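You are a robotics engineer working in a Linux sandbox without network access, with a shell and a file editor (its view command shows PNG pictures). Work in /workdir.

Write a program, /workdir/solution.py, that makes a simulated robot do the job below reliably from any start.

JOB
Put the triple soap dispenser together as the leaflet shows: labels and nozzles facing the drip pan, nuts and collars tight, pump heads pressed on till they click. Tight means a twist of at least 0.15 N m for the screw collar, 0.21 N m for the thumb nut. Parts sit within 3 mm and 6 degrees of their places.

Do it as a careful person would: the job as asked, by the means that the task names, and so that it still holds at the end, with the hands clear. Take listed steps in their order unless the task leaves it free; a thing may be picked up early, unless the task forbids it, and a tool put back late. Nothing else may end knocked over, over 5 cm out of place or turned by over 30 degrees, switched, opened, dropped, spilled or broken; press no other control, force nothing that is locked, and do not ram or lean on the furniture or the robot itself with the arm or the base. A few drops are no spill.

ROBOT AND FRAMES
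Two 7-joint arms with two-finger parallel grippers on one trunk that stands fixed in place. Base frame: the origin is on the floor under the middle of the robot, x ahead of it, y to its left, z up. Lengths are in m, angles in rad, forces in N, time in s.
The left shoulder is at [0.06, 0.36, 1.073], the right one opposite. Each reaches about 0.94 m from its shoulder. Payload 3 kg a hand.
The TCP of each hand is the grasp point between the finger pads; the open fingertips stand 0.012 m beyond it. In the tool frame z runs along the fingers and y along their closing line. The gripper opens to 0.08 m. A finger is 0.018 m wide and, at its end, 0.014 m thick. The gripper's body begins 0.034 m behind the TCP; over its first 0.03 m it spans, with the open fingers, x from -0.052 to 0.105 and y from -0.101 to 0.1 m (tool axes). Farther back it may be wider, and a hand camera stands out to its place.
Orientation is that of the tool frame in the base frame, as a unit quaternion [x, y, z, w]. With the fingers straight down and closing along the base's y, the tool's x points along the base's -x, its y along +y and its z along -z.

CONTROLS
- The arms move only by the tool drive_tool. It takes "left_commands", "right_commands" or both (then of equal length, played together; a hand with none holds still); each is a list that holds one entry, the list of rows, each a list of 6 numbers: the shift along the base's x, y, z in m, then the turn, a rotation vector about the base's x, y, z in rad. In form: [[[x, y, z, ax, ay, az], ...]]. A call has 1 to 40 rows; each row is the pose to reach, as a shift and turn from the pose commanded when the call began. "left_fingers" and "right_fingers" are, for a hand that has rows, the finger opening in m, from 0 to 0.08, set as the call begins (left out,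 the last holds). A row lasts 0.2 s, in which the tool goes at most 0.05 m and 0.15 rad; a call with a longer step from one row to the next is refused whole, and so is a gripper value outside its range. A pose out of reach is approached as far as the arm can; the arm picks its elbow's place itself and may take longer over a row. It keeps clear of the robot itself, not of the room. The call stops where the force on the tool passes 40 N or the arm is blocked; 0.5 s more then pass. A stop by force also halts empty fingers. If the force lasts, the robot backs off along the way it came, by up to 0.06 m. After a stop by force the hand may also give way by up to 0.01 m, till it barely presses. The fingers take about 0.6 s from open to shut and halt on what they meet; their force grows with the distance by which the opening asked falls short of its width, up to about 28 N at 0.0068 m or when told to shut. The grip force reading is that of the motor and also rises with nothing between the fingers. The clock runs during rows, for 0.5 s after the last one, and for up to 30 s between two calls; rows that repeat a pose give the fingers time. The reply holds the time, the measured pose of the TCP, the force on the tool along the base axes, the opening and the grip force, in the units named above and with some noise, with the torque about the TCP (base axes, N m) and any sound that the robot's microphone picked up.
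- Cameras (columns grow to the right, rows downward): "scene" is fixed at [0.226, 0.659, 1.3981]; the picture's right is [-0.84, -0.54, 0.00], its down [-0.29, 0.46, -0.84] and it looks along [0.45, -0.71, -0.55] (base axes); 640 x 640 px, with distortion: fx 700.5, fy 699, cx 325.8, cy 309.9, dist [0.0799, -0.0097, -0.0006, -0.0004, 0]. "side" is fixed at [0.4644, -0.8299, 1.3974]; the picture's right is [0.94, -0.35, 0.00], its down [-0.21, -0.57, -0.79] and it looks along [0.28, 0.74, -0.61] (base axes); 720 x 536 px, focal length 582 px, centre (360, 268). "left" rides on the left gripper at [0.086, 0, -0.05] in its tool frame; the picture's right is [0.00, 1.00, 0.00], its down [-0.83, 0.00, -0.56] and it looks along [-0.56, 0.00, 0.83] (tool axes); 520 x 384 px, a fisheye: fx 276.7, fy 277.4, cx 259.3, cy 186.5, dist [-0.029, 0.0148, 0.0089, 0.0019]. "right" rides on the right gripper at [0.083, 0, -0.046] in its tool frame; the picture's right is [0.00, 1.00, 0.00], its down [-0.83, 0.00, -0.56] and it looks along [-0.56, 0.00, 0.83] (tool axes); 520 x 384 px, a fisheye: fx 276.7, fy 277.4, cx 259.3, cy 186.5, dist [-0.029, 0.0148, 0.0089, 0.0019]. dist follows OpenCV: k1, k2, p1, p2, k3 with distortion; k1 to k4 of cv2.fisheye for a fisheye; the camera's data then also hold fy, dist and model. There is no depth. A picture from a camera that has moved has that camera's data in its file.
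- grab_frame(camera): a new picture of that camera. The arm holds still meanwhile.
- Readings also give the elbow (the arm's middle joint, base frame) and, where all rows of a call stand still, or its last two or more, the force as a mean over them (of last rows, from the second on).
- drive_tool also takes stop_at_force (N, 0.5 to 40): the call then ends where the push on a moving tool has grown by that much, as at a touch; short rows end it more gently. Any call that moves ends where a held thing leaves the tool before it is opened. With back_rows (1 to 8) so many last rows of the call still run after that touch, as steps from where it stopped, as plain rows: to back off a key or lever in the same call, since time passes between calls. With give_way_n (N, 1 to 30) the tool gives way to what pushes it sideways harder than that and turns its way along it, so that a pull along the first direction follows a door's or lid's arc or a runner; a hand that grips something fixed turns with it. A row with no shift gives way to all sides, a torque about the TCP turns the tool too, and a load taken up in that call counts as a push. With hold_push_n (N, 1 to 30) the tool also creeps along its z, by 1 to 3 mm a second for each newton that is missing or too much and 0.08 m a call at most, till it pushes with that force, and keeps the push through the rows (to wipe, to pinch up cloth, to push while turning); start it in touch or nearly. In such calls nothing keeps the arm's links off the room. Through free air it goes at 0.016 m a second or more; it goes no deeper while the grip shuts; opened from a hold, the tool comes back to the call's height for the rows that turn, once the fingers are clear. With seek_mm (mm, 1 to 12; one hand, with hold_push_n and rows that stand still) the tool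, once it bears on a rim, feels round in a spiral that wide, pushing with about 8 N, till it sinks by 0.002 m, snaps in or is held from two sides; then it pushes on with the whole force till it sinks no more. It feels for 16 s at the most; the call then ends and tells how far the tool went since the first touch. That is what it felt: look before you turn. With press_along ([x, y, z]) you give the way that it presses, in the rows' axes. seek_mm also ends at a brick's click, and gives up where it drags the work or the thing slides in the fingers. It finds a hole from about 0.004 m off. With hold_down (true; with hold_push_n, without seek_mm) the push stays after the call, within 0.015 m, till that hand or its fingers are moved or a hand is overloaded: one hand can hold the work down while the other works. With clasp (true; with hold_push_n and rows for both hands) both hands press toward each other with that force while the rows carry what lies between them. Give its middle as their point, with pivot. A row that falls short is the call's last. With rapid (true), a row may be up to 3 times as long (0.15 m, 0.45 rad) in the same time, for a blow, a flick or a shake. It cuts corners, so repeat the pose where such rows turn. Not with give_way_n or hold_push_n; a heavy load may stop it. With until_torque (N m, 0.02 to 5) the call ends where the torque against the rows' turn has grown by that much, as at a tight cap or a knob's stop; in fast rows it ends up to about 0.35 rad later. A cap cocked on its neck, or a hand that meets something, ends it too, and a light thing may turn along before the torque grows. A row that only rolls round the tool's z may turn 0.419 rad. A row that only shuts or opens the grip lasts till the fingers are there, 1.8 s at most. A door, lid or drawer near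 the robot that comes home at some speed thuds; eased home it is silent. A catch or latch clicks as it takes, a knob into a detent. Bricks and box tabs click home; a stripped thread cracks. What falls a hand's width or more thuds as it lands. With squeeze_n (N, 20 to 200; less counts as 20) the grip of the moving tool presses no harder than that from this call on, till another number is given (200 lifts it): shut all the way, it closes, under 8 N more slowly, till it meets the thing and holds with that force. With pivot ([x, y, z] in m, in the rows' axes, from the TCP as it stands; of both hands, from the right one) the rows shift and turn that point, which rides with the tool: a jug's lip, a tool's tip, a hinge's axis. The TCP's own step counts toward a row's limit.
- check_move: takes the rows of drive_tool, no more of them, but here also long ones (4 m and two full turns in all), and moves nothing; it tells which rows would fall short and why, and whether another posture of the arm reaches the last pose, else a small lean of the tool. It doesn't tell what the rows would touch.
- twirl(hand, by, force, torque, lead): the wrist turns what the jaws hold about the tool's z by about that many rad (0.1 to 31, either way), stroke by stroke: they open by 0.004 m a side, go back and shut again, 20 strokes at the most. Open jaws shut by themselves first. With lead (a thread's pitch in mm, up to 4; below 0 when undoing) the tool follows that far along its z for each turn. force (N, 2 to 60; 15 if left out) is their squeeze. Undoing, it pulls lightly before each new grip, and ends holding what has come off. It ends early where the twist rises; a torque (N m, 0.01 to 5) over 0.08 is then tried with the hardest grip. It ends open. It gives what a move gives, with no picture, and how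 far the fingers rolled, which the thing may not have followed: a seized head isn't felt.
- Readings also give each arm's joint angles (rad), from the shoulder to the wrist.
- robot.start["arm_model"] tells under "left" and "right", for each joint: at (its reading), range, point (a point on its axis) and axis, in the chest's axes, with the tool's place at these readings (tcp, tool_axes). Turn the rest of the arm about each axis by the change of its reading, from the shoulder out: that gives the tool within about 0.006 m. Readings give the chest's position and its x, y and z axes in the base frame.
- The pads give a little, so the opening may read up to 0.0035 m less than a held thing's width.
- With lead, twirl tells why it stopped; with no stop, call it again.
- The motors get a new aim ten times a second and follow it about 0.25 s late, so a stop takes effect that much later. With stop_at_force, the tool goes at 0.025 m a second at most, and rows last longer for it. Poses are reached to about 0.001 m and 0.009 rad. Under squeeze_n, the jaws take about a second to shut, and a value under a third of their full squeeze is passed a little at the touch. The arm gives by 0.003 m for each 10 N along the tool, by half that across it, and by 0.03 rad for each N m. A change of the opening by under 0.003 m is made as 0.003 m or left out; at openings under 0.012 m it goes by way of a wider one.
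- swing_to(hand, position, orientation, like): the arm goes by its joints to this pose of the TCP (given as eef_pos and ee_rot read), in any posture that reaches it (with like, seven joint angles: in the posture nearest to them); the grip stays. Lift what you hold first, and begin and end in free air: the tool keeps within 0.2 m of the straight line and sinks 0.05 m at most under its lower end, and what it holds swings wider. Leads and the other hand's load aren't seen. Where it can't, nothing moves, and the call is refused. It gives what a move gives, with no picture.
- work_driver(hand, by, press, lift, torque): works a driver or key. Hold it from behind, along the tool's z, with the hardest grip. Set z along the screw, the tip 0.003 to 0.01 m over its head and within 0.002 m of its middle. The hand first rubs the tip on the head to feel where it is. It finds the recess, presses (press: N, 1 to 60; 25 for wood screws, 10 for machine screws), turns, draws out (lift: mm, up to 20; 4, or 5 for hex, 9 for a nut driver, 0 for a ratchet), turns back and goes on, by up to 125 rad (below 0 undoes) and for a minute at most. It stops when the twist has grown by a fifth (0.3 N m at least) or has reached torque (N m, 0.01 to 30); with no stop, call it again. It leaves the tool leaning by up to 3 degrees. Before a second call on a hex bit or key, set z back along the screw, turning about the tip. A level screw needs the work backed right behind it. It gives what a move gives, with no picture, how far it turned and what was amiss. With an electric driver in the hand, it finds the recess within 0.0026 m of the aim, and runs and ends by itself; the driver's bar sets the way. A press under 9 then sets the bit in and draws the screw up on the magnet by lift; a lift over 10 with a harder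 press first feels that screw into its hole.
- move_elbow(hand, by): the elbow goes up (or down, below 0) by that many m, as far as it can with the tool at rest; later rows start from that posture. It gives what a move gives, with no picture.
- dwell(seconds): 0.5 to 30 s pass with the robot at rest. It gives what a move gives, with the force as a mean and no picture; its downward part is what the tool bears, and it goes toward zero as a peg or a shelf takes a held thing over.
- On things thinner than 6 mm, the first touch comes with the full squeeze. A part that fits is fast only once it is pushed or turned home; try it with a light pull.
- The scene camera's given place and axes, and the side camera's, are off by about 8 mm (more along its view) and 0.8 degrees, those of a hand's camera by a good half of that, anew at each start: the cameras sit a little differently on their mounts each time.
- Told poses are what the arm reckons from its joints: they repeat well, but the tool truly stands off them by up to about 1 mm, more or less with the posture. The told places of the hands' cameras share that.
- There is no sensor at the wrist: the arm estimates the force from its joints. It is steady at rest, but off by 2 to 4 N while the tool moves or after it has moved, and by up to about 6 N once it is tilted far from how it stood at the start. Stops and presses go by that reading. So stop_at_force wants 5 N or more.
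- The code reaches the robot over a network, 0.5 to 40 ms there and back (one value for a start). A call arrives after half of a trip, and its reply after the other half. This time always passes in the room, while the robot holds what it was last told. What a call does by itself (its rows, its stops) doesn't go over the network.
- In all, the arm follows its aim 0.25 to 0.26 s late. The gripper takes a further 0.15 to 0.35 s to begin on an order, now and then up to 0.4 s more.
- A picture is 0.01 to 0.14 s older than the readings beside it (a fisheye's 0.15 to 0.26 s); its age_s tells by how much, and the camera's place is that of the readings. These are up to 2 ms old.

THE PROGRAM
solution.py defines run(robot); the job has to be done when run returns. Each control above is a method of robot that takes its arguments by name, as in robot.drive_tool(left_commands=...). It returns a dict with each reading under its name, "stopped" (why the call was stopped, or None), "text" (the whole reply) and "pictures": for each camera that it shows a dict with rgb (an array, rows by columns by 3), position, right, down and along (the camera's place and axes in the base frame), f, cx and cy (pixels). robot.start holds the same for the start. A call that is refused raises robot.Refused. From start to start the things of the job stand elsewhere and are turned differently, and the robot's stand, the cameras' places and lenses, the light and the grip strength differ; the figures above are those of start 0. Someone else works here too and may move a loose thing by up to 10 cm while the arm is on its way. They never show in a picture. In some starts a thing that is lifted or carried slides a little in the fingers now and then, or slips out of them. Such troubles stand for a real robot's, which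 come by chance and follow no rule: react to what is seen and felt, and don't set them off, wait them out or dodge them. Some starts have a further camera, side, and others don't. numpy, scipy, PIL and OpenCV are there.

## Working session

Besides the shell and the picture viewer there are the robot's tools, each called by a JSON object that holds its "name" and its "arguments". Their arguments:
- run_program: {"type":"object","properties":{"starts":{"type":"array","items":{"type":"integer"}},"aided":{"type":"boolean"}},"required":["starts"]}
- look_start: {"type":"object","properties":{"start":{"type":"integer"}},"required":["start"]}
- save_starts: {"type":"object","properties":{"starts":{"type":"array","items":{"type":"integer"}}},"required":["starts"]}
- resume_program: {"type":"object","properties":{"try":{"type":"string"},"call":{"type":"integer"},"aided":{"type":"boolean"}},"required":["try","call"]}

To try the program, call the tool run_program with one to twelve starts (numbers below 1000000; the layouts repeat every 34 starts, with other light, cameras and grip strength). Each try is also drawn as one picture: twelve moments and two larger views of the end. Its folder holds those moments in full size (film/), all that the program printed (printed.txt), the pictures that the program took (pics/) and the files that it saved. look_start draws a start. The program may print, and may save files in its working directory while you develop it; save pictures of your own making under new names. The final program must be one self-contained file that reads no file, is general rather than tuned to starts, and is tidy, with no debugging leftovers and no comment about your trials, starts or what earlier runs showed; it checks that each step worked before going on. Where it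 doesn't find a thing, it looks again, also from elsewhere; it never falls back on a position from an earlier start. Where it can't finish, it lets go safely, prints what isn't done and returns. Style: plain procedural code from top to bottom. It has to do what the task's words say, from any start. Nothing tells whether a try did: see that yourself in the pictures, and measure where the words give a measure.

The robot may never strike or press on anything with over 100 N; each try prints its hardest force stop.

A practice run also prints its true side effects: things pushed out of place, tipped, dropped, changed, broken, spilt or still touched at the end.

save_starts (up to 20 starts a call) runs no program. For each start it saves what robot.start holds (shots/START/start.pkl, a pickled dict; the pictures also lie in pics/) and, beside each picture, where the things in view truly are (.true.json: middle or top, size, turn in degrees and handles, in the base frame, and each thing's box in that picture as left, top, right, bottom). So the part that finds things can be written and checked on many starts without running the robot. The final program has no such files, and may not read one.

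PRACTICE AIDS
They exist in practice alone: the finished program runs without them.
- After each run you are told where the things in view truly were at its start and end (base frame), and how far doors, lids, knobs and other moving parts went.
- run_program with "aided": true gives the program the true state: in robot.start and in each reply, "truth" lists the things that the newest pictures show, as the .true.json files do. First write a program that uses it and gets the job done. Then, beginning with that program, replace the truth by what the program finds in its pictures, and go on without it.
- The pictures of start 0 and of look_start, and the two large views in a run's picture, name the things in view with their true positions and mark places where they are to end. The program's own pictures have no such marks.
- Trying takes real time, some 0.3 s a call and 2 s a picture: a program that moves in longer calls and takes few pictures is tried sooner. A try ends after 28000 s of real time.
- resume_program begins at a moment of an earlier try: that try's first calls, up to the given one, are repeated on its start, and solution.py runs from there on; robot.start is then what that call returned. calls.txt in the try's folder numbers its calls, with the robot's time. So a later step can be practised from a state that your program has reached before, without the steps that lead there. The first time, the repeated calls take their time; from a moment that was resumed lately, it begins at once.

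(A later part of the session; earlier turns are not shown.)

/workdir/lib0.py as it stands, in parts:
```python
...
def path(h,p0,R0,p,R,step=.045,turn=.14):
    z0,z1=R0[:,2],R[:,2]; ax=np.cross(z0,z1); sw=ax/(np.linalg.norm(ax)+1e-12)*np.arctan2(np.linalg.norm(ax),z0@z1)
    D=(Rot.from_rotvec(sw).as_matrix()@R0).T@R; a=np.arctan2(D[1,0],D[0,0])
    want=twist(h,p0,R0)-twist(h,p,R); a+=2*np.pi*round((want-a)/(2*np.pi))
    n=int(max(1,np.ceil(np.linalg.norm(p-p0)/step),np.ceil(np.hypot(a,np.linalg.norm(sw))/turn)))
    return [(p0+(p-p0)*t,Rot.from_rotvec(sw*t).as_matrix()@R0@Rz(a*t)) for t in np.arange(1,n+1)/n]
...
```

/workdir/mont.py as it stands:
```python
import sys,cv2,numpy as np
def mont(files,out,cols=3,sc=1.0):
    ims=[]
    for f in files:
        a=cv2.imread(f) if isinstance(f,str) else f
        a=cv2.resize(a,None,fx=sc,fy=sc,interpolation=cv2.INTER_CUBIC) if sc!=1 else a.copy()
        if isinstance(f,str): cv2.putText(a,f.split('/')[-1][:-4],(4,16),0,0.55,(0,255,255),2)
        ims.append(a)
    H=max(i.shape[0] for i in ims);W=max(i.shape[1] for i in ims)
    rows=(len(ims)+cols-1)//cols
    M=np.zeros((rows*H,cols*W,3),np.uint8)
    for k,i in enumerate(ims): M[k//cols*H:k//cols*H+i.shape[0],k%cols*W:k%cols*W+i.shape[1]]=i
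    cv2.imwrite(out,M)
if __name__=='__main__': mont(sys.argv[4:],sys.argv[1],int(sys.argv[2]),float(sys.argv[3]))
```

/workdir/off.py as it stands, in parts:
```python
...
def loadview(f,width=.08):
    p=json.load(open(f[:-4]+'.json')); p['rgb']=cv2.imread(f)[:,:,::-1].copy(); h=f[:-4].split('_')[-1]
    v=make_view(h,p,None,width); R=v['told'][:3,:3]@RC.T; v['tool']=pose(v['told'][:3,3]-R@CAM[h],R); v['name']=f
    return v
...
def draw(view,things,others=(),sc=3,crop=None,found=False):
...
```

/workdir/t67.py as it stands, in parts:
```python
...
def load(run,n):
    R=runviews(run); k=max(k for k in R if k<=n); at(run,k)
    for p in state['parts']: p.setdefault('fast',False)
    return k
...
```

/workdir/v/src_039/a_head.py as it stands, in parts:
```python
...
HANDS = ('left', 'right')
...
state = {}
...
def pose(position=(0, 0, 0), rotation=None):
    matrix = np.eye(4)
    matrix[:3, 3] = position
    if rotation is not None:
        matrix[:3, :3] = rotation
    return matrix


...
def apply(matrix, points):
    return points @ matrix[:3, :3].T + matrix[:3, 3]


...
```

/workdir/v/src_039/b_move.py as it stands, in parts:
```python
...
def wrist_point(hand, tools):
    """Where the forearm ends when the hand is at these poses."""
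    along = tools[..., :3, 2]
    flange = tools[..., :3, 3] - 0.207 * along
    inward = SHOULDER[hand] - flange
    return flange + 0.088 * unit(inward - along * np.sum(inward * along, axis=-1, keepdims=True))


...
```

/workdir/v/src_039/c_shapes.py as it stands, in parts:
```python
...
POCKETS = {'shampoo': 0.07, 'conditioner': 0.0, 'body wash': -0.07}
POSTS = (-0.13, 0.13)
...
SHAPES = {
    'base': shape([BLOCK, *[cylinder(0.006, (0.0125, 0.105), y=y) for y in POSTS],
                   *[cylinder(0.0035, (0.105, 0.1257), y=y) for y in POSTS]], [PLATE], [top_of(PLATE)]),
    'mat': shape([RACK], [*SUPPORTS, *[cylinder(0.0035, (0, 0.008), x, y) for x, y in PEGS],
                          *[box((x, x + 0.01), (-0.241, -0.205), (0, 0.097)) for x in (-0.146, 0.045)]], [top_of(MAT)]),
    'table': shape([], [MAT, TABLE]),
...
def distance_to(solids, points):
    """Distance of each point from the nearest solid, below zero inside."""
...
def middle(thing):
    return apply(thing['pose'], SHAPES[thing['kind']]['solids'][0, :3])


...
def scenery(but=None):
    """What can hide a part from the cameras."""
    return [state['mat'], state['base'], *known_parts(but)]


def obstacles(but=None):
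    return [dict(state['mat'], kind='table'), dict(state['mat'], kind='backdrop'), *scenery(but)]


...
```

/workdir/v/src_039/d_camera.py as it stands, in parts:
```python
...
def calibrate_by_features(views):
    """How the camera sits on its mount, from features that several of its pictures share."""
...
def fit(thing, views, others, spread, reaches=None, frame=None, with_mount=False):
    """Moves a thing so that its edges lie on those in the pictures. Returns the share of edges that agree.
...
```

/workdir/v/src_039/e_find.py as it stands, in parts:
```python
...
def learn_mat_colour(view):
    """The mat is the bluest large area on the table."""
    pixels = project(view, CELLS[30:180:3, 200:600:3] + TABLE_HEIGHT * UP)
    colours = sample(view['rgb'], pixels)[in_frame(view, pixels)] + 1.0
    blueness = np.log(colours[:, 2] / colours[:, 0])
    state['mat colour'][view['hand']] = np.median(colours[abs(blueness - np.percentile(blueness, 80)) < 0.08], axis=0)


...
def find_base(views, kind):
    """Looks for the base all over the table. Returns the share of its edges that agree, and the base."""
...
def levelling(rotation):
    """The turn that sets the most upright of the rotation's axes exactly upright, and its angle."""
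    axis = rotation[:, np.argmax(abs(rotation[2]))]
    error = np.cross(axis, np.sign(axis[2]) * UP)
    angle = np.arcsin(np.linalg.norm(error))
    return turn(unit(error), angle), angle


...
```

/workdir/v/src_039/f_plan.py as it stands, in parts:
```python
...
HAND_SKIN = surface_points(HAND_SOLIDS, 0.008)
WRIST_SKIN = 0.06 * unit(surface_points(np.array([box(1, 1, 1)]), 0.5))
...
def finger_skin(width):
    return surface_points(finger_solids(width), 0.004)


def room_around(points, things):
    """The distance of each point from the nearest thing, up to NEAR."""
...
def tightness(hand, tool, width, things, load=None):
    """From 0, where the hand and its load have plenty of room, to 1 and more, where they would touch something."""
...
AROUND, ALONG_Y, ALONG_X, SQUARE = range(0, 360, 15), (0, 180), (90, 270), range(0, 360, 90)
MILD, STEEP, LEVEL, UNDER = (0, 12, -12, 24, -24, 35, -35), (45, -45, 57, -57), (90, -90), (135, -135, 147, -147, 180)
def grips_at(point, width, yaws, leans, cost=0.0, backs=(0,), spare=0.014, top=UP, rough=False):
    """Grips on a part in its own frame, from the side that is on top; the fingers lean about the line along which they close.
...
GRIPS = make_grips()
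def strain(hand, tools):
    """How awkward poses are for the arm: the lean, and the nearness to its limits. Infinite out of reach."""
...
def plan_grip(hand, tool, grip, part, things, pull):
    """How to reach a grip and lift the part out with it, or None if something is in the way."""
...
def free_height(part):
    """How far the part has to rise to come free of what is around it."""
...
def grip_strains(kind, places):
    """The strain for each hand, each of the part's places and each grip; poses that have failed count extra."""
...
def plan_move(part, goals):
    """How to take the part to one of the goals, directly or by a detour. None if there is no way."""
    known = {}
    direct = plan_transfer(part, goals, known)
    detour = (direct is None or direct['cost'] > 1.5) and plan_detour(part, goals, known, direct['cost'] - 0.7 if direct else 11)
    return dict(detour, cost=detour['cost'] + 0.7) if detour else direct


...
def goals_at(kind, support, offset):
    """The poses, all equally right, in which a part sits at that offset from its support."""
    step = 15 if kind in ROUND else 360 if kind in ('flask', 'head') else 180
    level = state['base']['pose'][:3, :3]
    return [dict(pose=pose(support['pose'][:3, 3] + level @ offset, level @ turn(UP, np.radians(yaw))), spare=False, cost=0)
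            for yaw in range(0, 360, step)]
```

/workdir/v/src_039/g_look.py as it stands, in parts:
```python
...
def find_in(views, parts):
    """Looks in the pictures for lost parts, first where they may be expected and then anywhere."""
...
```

View /workdir/v/o.png

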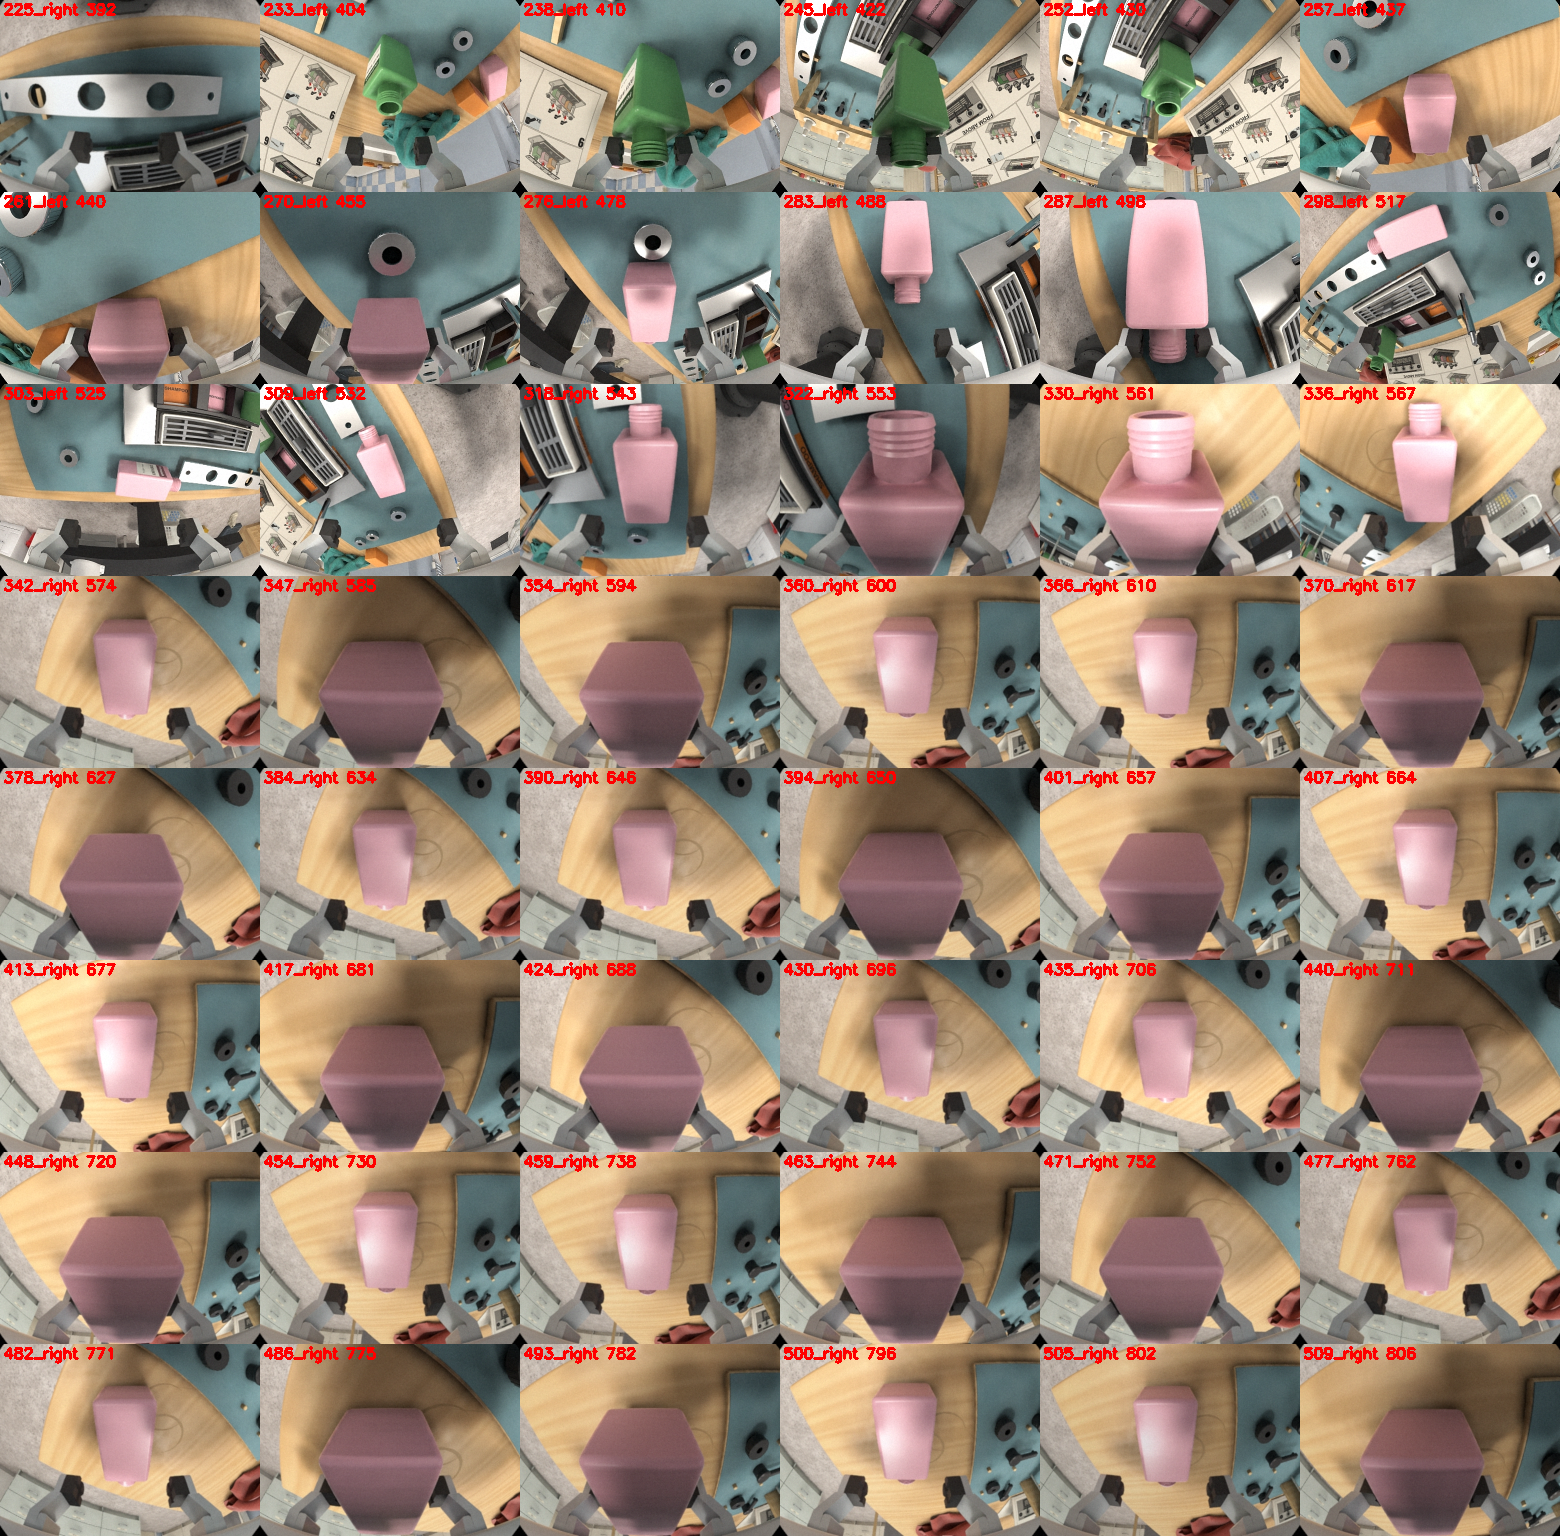

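View /workdir/runs/039_start241/film.png

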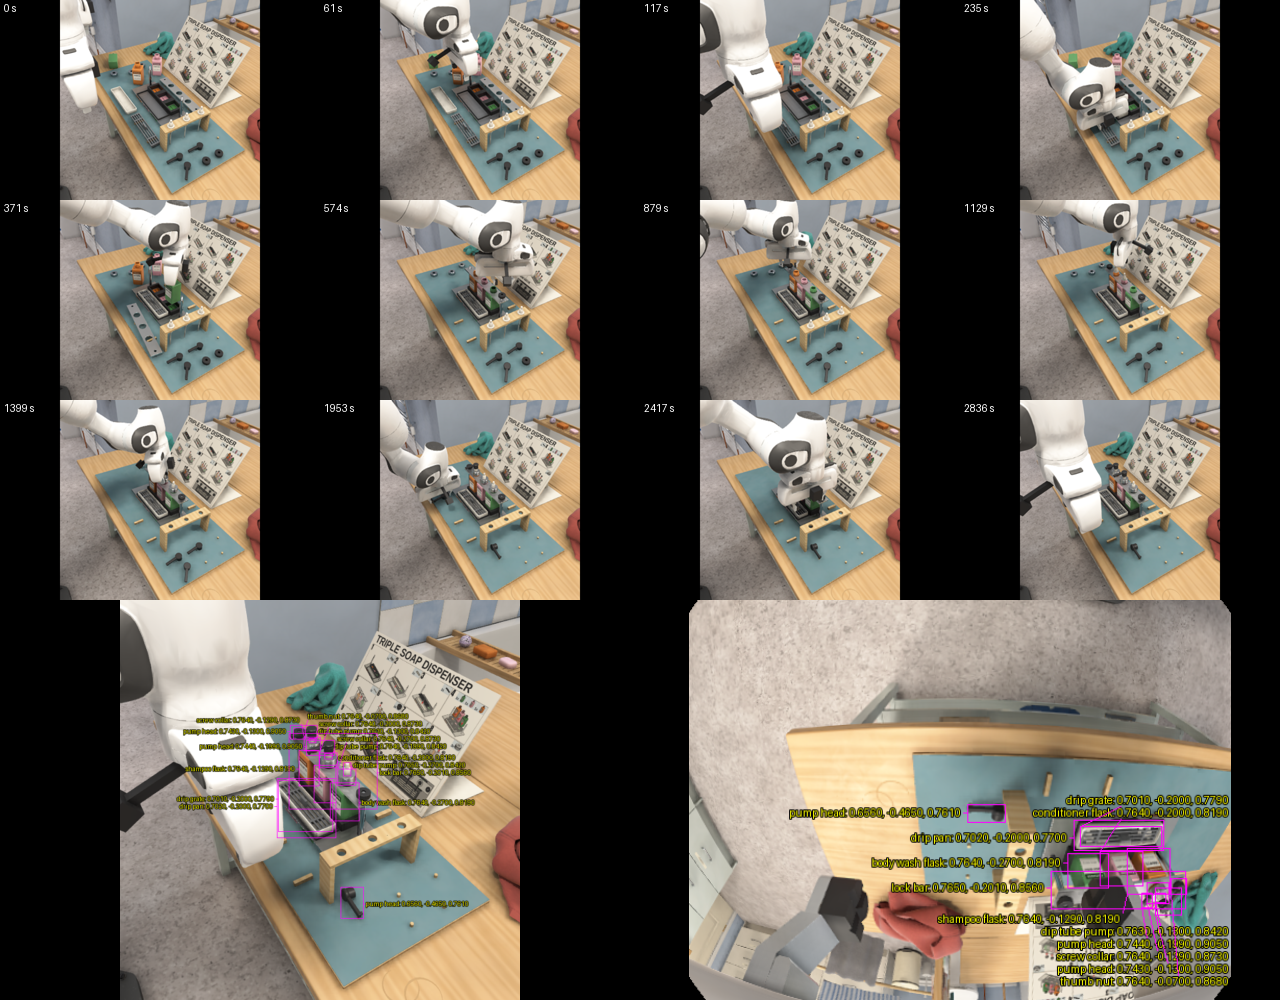

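```bash
cd /workdir && cat t10.py; sed -n 283,320p runs/039_start240/calls.txt | tr '\n' ';'; ls t*.py | tr '\n' ' '
```

```text
from off import *
state['setbacks']=[]; state['leeway']=1.0
def world_from_truth(s,rng,jog):
    y0=y0of(s); S=pose((.765,y0,.749)); state['mat']=dict(kind='mat',pose=S); state['base']=dict(kind='base',pose=S); P=[]; state['parts']=[]
    for t in truth(s):
        k=t['name'].split()[-1]; th=true_thing(t); 
        if k=='pump': continue
        if k=='flask' and t['tilt']>45:
            R=turn(UP,np.radians(t['yaw']+rng.choice([0,180])))@turn((0,1,0),np.pi/2)@turn(UP,rng.integers(4)*np.pi/2); th['pose']=pose(np.array(t['centre'])-R@MID[k],R)
        if t['tilt'] and k!='head': th['pose']=set_down(th)
        P.append(th)
    for p in HOLDERS['pump']: P.append(dict(kind='pump',name='pump',pose=S@pose(p)))
    state['parts']=P
    for i,p in enumerate(P): p.update(number=i,fallen=False,haunts=[],lost=False,mounted=False,done=False)
    while sum(p['kind']=='nut' for p in P)<2:
        n=dict(kind='nut',name='nut',number=len(P),lost=False,mounted=False,done=False,pose=S@pose((rng.uniform(-.14,.07),rng.uniform(-.365,-.27),0)))
        if room_around(apply(n['pose'],SKIN['nut']),scenery()).min()>.008: P.append(n)
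    for p in P:
        if p['kind'] in ('head','nut','collar','flask') and rng.random()<jog:
            for _ in range(50):
                a=rng.uniform(0,7); q=dict(p,pose=shifted(turned_about(p['pose'],middle(p),turn(UP,rng.normal()*.3)),rng.uniform(.03,.1)*np.array([np.cos(a),np.sin(a),0])))
                sk=apply(q['pose'],SKIN[q['kind']]); L=apply(np.linalg.inv(S),middle(q))
                if np.ptp(ground_height(sk))==0 and room_around(sk,scenery(p)).min()>.012 and -.19<L[0]<.1 and not -.265<L[1]<-.18: p['pose']=set_down(q); break
def desc(p):
    l=lambda T: int(round(np.degrees(np.arccos(min(1,-T[2,2])))))
    return f"{p['hand'][0]}{l(p['pick']['tool'])}>{l(p['place']['tool'])}{'s' if p['goal']['spare'] else ''}:{p['cost']:.1f}"
def do(name,support,offset):
    o=[]; t0=time.time()
    for k in range(7):
        C=[p for p in state['parts'] if p['name']==name and not p['done']]
        plans=[]
        for c in C:
            p=plan_move(c,goals_at(c['kind'],support,np.array(offset)))
            if p: plans.append(p)
            if p and p['cost']<.6: break
        if not plans:
            plans=[p for p in map(plan_clearing,C) if p][:1]; o.append('CLEAR')
        if not plans or k==6:
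            L=np.linalg.inv(state['mat']['pose'])@C[0]['pose']
            print(name[:4],*o,'FAIL!!!',L[:2,3].round(3),int(np.degrees(np.arctan2(L[1,0],L[0,0]))),end=' | '); C[0].update(done=True,mounted=True,pose=goals_at(C[0]['kind'],support,np.array(offset))[0]['pose']); return C[0]
        p=min(plans,key=lambda p:p['cost']); o.append(desc(p)); p['part']['pose']=p['goal']['pose']
        if not p['goal']['spare']: break
    p["part"].update(done=True,mounted=True); print(name[:4],*o,f'({time.time()-t0:.0f}s)' if time.time()-t0>3 else '',end='| '); return p['part']
if __name__=='__main__':
  for s in map(int,sys.argv[1:]):
    world_from_truth(s,np.random.default_rng(s),.4*(s>33)); S=state['base']; print('\n==',s,y0of(s))
    pan=do('pan',S,(-.062,0,.012)); do('grate',pan,(0,0,.004))
    bar=[p for p in state['parts'] if p['kind']=='bar'][0]
    p=plan_parking(bar); print('park',desc(p) if p else 'FAIL!!!',end=' | '); bar['pose']=p['goal']['pose']
    F=[do(n,S,(0,y,.012)) for n,y in list(POCKETS.items())[::-1]]
    do('bar',S,(0,0,.104))
    for y in POSTS: do('nut',S,(0,y,.1135))
    P=[do('pump',f,(0,0,.116)) for f in F[::-1]]
    for f in F: do('collar',f,(0,0,.1095))
    for p in P: do('head',p,(0,0,.024))
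```

```bash
cd /workdir && python - <<'EOF'
import glob,os,cv2,numpy as np
F=sorted(glob.glob('runs/039_start241/pics/*.png'),key=lambda f:int(os.path.basename(f).split('_')[0]))
T={int(l.split()[0]):float(l.split()[1]) for l in open('runs/039_start241/calls.txt') if l[0].isdigit()}
F=[f for f in F if T.get(int(os.path.basename(f).split('_')[0]),0)>1700]
print(len(F))
ims=[]
for f in F[:48]:
    a=cv2.resize(cv2.imread(f),(260,192),interpolation=cv2.INTER_AREA); n=os.path.basename(f)[:-4]
    cv2.putText(a,n+' %.0f'%T[int(n.split('_')[0])],(3,14),0,.5,(0,0,255),2); ims.append(a)
while len(ims)%6: ims.append(ims[0]*0)
cv2.imwrite('v/o2.png',np.vstack([np.hstack(ims[i:i+6]) for i in range(0,len(ims),6)]))
EOF
```

```text
83
```

View /workdir/v/o2.png

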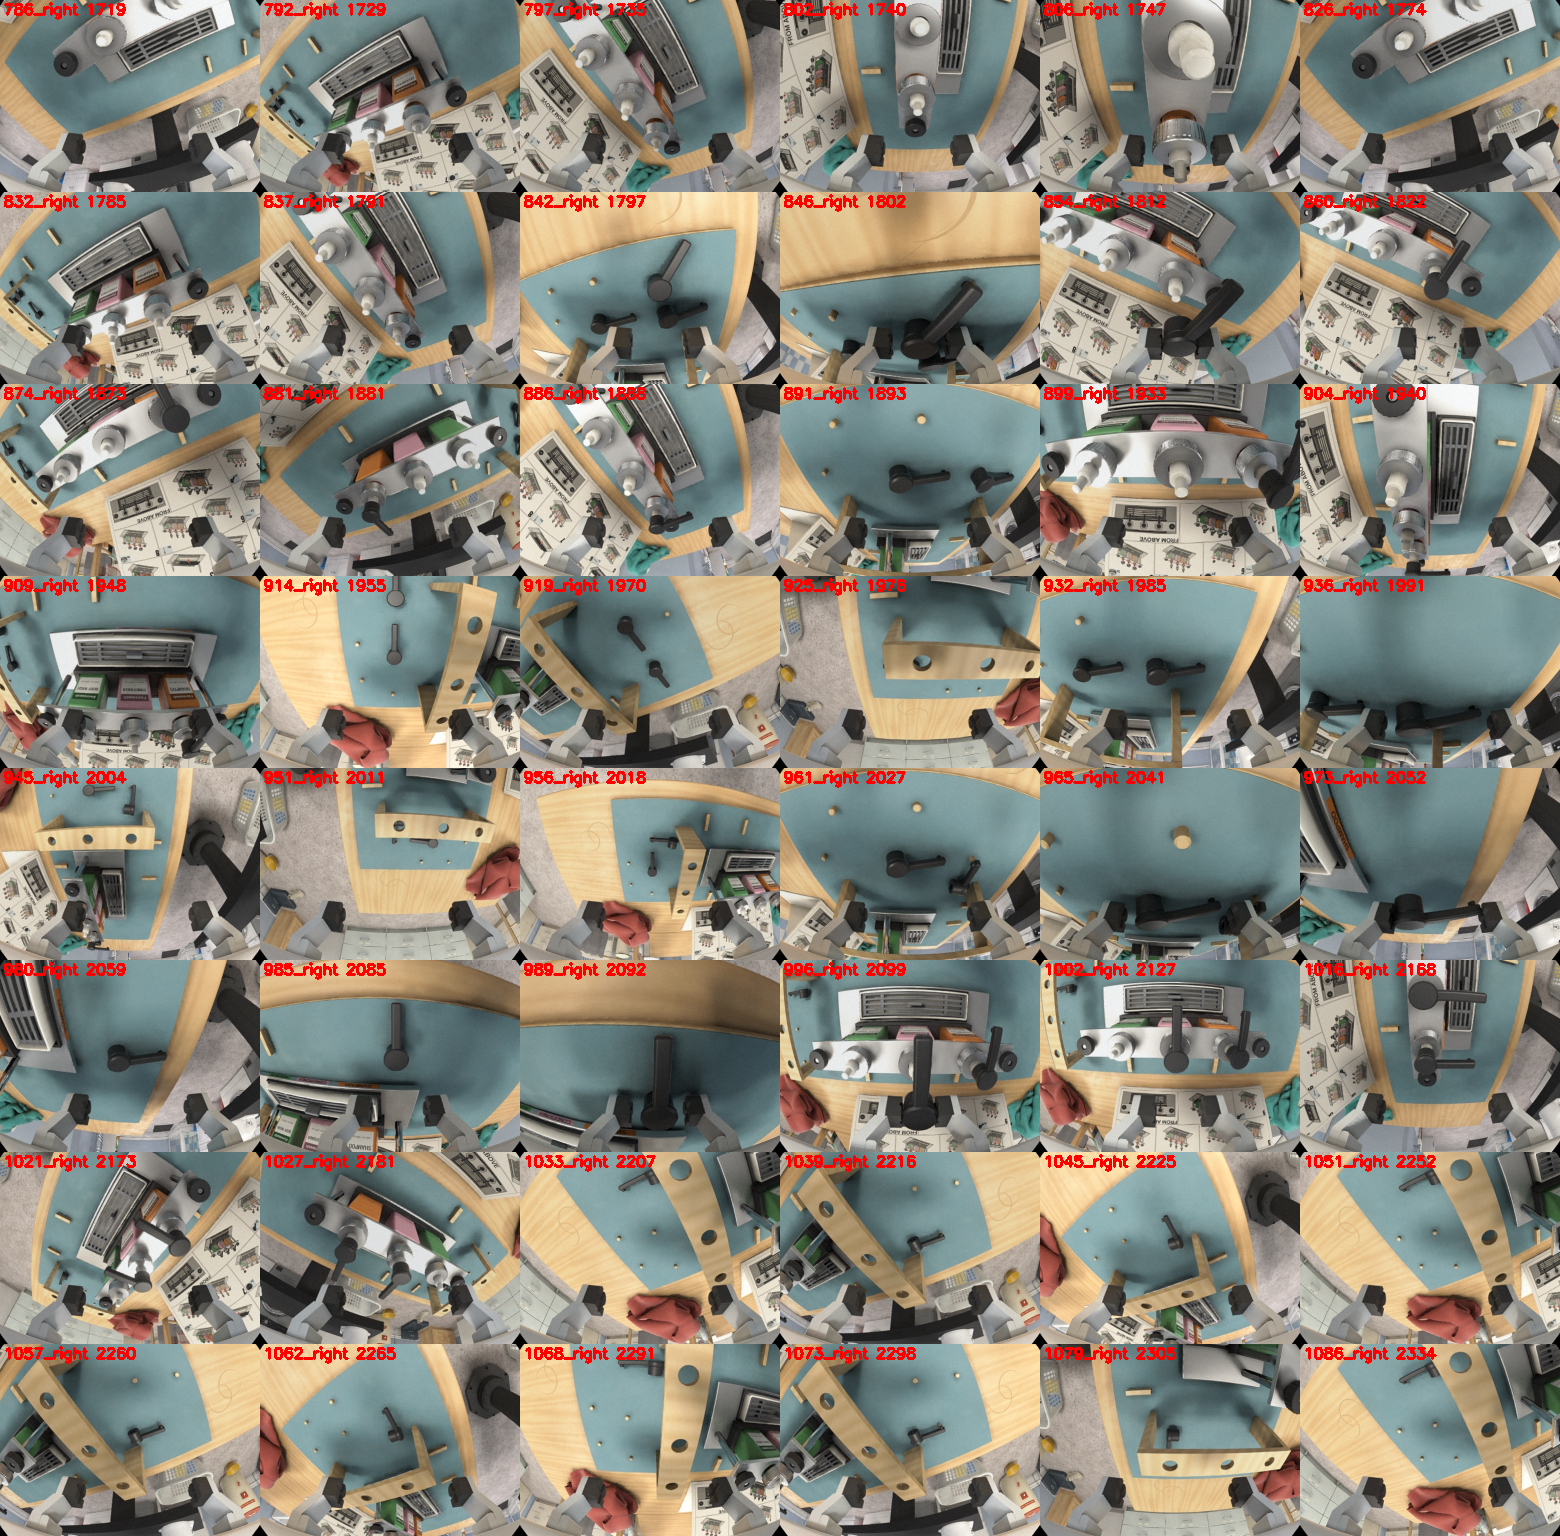

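```bash
cd /workdir && cat > t81.py <<'EOF'
from off import *
import t10
def pics(run):
    F=sorted(glob.glob(f'runs/{run}/pics/*.png'),key=lambda f:int(os.path.basename(f).split('_')[0]))
    return [f for f in F if not os.path.basename(f).startswith('000_')]
def num(f): return int(os.path.basename(f).split('_')[0])
def calib(run):
    state.update({'mat colour':{},'random':np.random.default_rng(0),'parts':[],'setbacks':[],'leeway':1.0})
    out={}
    for h in HANDS:
        V=[loadview(f) for f in pics(run) if f.endswith(h+'.png')][:7]
        learn_mat_colour(V[0]); state['mount'][h]=calibrate_by_features(V)
        _,b=find_base(V[:3],'base on mat'); sh=fit(b,V,[],(0.003,0.003,0.003,0.001,0.001,0.01),(3,2,1.5),with_mount=True)
        err=.749-b['pose'][2,3]; state['mount'][h][:3]-=err*np.array([0,-0.559,0.829]); b['pose'][2,3]+=err
        out[h]=pose(b['pose'][:3,3],levelling(b['pose'][:3,:3])[0]@b['pose'][:3,:3]); print(h,sh,out[h][:3,3],err)
    return out
def part(name,place=None,**k):
    p=dict(number=len(state['parts']),name=name,kind='flask' if name in POCKETS else name,pose=place,haunts=[],lost=place is None,missing=False,fallen=False,doubted=False,mounted=False,fast=False,done=False); p.update(k); state['parts'].append(p); return p
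if __name__=='__main__':
    run='039_start241'; S=calib(run)['right']; state['mat']=dict(kind='mat',pose=S); state['base']=dict(kind='base',pose=S); state['hand']='right'
    M=dict(mounted=True,done=True)
    part('pan',S@pose((-.062,0,.012)),**M); part('grate',S@pose((-.062,0,.016)),**M); part('bar',S@pose((0,0,.104)),**M)
    for y in POSTS: part('nut',S@pose((0,y,.1105)),**M)
    for n,y in POCKETS.items():
        part(n,S@pose((0,y,.012)),**M); P=part('pump',S@pose((0,y,.128)),**M); part('collar',S@pose((0,y,.1155)),**M)
        if y>-.01: part('head',S@pose((0,y,.146)),**M)
    h=part('head',fallen=True)
    V=[loadview(f) for f in pics(run) if num(f) in (1033,1039,1045)]
    find_in(V,[h]); print(np.linalg.inv(S)@h['pose'], middle(h))
    pickle.dump({k:state[k] for k in state},open('v/s241.pkl','wb'))
    mont([draw(v,[h],scenery(h),4,crop=400) for v in V],'v/o.png',3)
EOF
python t81.py
```

```text
left 0.7898812596799174 [ 0.7652 -0.1994  0.749 ] 0.003186476474063782
right 0.7453281182094741 [ 0.7656 -0.1997  0.749 ] 0.0014264965759693826
found head 0.6010713893056895 
[[ 0.0585 -0.1401 -0.9884 -0.0978]
 [ 0.9982 -0.0059  0.0599 -0.2455]
 [-0.0143 -0.9901  0.1395  0.0105]
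 [ 0.      0.      0.      1.    ]] [ 0.66   -0.4448  0.7607]
```

View /workdir/v/o.png

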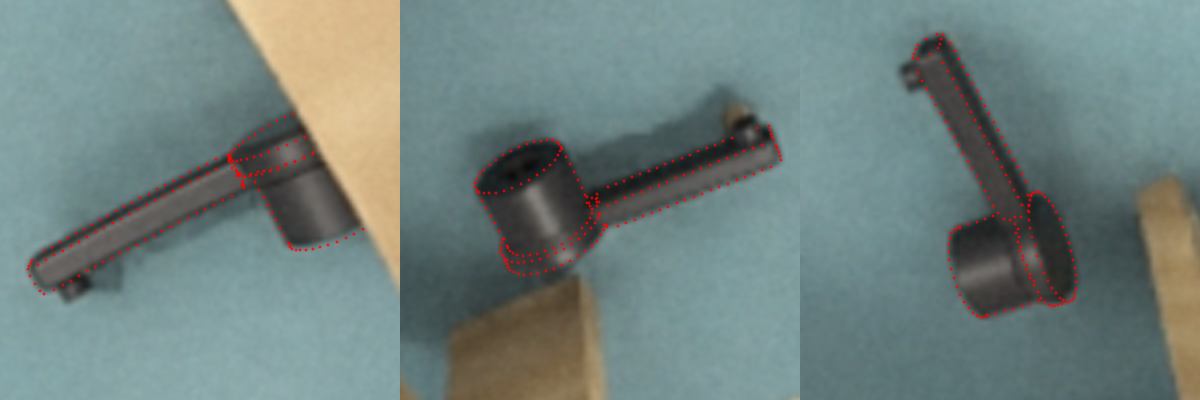

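```bash
cd /workdir && cat > t82.py <<'EOF'
from off import *
state.update(pickle.load(open('v/s241.pkl','rb')))
h=state['parts'][-1]; things=obstacles(h); print('free',free_height(h))
C=grip_strains('head',[h['pose']])[:,0]
rows=[]
for i,g in enumerate(GRIPS['head']):
    for k,hand in enumerate(HANDS):
        if np.isfinite(C[k,i]):
            tool=h['pose']@g['tool']
            f=room_around(apply(tool,finger_skin(round(g['open'],3))),things).min(); b=room_around(np.vstack([apply(tool,HAND_SKIN),wrist_point(hand,tool)+WRIST_SKIN]),things).min()
            rows.append((tightness(hand,tool,g['open'],things),hand,i,f,b,g['width'],g['open'],g['tool'][:3,3],tool[:3,2]))
rows.sort(key=lambda r:r[0])
for r in rows[:16]:
    p=plan_grip(r[1],h['pose']@GRIPS['head'][r[2]]['tool'],GRIPS['head'][r[2]],h,things,free_height(h))
    print('%.2f %s %d f%.4f b%.4f w%.4f o%.4f'%r[:7],r[7],r[8].round(2),bool(p))
pump=[p for p in state['parts'] if p['kind']=='pump'][-1]
for lw in (1,1.3):
    state['leeway']=lw; t=time.time(); p=plan_move(h,goals_at('head',pump,np.array((0,0,.024)))); print(lw,p and p['cost'],time.time()-t)
EOF
python t82.py
```

```text
free 0.008
1.28 right 1073 f0.0060 b-0.0020 w0.0628 o0.0768 [-0.0206 -0.01    0.016 ] [-0.13  0.08 -0.99] False
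1.28 right 3159 f0.0051 b-0.0020 w0.0628 o0.0688 [-0.0206 -0.01    0.016 ] [-0.13  0.08 -0.99] False
1.28 right 1034 f0.0060 b-0.0020 w0.0628 o0.0768 [-0.0206 -0.01    0.016 ] [-0.13  0.08 -0.99] False
1.28 right 3120 f0.0051 b-0.0020 w0.0628 o0.0688 [-0.0206 -0.01    0.016 ] [-0.13  0.08 -0.99] False
1.29 right 772 f0.0070 b-0.0021 w0.0628 o0.0768 [-0.021 -0.011  0.016] [-0.13  0.08 -0.99] False
1.29 right 811 f0.0070 b-0.0021 w0.0628 o0.0768 [-0.021 -0.011  0.016] [-0.13  0.08 -0.99] False
1.29 right 2858 f0.0055 b-0.0021 w0.0628 o0.0688 [-0.021 -0.011  0.016] [-0.13  0.08 -0.99] False
1.29 right 2897 f0.0055 b-0.0021 w0.0628 o0.0688 [-0.021 -0.011  0.016] [-0.13  0.08 -0.99] False
1.31 right 1052 f0.0045 b-0.0023 w0.0628 o0.0768 [-0.0194 -0.01    0.016 ] [-0.14 -0.09 -0.99] False
1.31 right 1091 f0.0045 b-0.0023 w0.0628 o0.0768 [-0.0194 -0.01    0.016 ] [-0.14 -0.09 -0.99] False
1.31 right 3138 f0.0049 b-0.0023 w0.0628 o0.0688 [-0.0194 -0.01    0.016 ] [-0.14 -0.09 -0.99] False
1.31 right 3177 f0.0049 b-0.0023 w0.0628 o0.0688 [-0.0194 -0.01    0.016 ] [-0.14 -0.09 -0.99] False
1.31 right 1300 f0.0116 b-0.0024 w0.0628 o0.0768 [-0.021 -0.017  0.016] [-0.13  0.08 -0.99] False
1.31 right 1339 f0.0116 b-0.0024 w0.0628 o0.0768 [-0.021 -0.017  0.016] [-0.13  0.08 -0.99] False
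1.31 right 3386 f0.0090 b-0.0024 w0.0628 o0.0688 [-0.021 -0.017  0.016] [-0.13  0.08 -0.99] False
1.31 right 3425 f0.0090 b-0.0024 w0.0628 o0.0688 [-0.021 -0.017  0.016] [-0.13  0.08 -0.99] False
1 None 6.199599742889404
1.3 None 6.042205572128296
```

```bash
cd /workdir && cat >> t82.py <<'EOF'
state['leeway']=1
print('nozzle')
for r in [r for r in rows if r[5]<.01][:14]: print('%.2f %s %d f%.4f b%.4f w%.4f o%.4f'%r[:7],r[7],r[8].round(2))
print(sum(g['width']==.0055 for g in GRIPS['head']), len(GRIPS['head']))
for x in (-.024,-.028,-.032,-.036):
  for back in (.004,.008,.011):
    best=[]
    for g in grips_at((x,0,.017),.0055,ALONG_Y,MILD+STEEP+(30,-30),.3,(back,),top=(0,-1,0),rough=True):
        tool=h['pose']@g['tool']; own=distance_to(SHAPES['head']['solids'],apply(g['tool'],finger_skin(g['release']))).min()
        f=room_around(apply(tool,finger_skin(round(g['open'],3))),things).min(); b=room_around(np.vstack([apply(tool,HAND_SKIN),wrist_point('right',tool)+WRIST_SKIN]),things).min()
        best.append((round(tightness('right',tool,g['open'],things),2),round(f,4),round(b,4),round(own,4),float(strain('right',tool).round(2)),tool[:3,2].round(2).tolist()))
    print(x,back,[tuple(map(lambda v:float(v) if not isinstance(v,list) else v,b)) for b in sorted(best)[:2]])
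EOF
python t82.py | sed -n '/nozzle/,$p'
```

```text
nozzle
1.50 right 1652 f-0.0001 b-0.0049 w0.0055 o0.0195 [-0.0303 -0.0057  0.017 ] [-0.14 -0.71 -0.69]
1.50 right 3738 f-0.0001 b-0.0049 w0.0055 o0.0115 [-0.0303 -0.0057  0.017 ] [-0.14 -0.71 -0.69]
2.22 right 1653 f-0.0001 b-0.0151 w0.0055 o0.0195 [-0.0303 -0.0057  0.017 ] [-0.14 -0.71 -0.69]
2.22 right 3739 f-0.0001 b-0.0151 w0.0055 o0.0115 [-0.0303 -0.0057  0.017 ] [-0.14 -0.71 -0.69]
8 4168
-0.024 0.004 [(1.31, 0.0004, -0.0023, 0.0037, 0.24, [-0.12, 0.2, -0.97]), (1.38, -0.0009, 0.0055, 0.003, 0.43, [-0.1, 0.4, -0.91])]
-0.024 0.008 [(0.78, 0.0021, 0.0097, 0.0037, 0.53, [-0.09, 0.49, -0.86]), (0.82, 0.0028, 0.0045, 0.0037, 0.43, [-0.1, 0.4, -0.91])]
-0.024 0.011 [(0.35, 0.0047, 0.0111, 0.0037, 0.53, [-0.09, 0.49, -0.86]), (0.6, 0.003, 0.0091, 0.0037, 0.79, [-0.06, 0.7, -0.71])]
-0.028 0.004 [(1.31, 0.0005, -0.0024, 0.0037, 0.24, [-0.12, 0.2, -0.97]), (1.36, -0.0008, 0.0085, 0.0037, 0.43, [-0.1, 0.4, -0.91])]
-0.028 0.008 [(0.64, 0.0028, 0.0083, 0.0037, 0.43, [-0.1, 0.4, -0.91]), (0.77, 0.0022, 0.0114, 0.0037, 0.53, [-0.09, 0.49, -0.86])]
-0.028 0.011 [(0.25, 0.0048, 0.0143, 0.0037, 0.53, [-0.09, 0.49, -0.86]), (0.53, 0.0055, 0.0086, 0.0037, 0.43, [-0.1, 0.4, -0.91])]
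-0.032 0.004 [(1.28, 0.0005, -0.002, 0.0032, 0.24, [-0.12, 0.2, -0.97]), (1.35, -0.0008, 0.0118, 0.0026, 0.43, [-0.1, 0.4, -0.91])]
-0.032 0.008 [(0.63, 0.0029, 0.0122, 0.0026, 0.43, [-0.1, 0.4, -0.91]), (0.76, 0.0022, 0.0122, 0.0015, 0.53, [-0.09, 0.49, -0.86])]
-0.032 0.011 [(0.24, 0.0048, 0.0148, 0.0015, 0.53, [-0.09, 0.49, -0.86]), (0.3, 0.005, 0.0118, 0.0023, 0.43, [-0.1, 0.4, -0.91])]
-0.036 0.004 [(1.08, 0.0006, 0.002, -0.0, 0.24, [-0.12, 0.2, -0.97]), (1.34, -0.0007, 0.0154, -0.0002, 0.43, [-0.1, 0.4, -0.91])]
-0.036 0.008 [(0.61, 0.0029, 0.0156, -0.0002, 0.43, [-0.1, 0.4, -0.91]), (0.74, 0.0023, 0.0122, -0.0002, 0.53, [-0.09, 0.49, -0.86])]
-0.036 0.011 [(0.56, 0.0032, 0.0148, -0.0003, 0.53, [-0.09, 0.49, -0.86]), (0.57, 0.0032, 0.0154, -0.0002, 0.43, [-0.1, 0.4, -0.91])]
```

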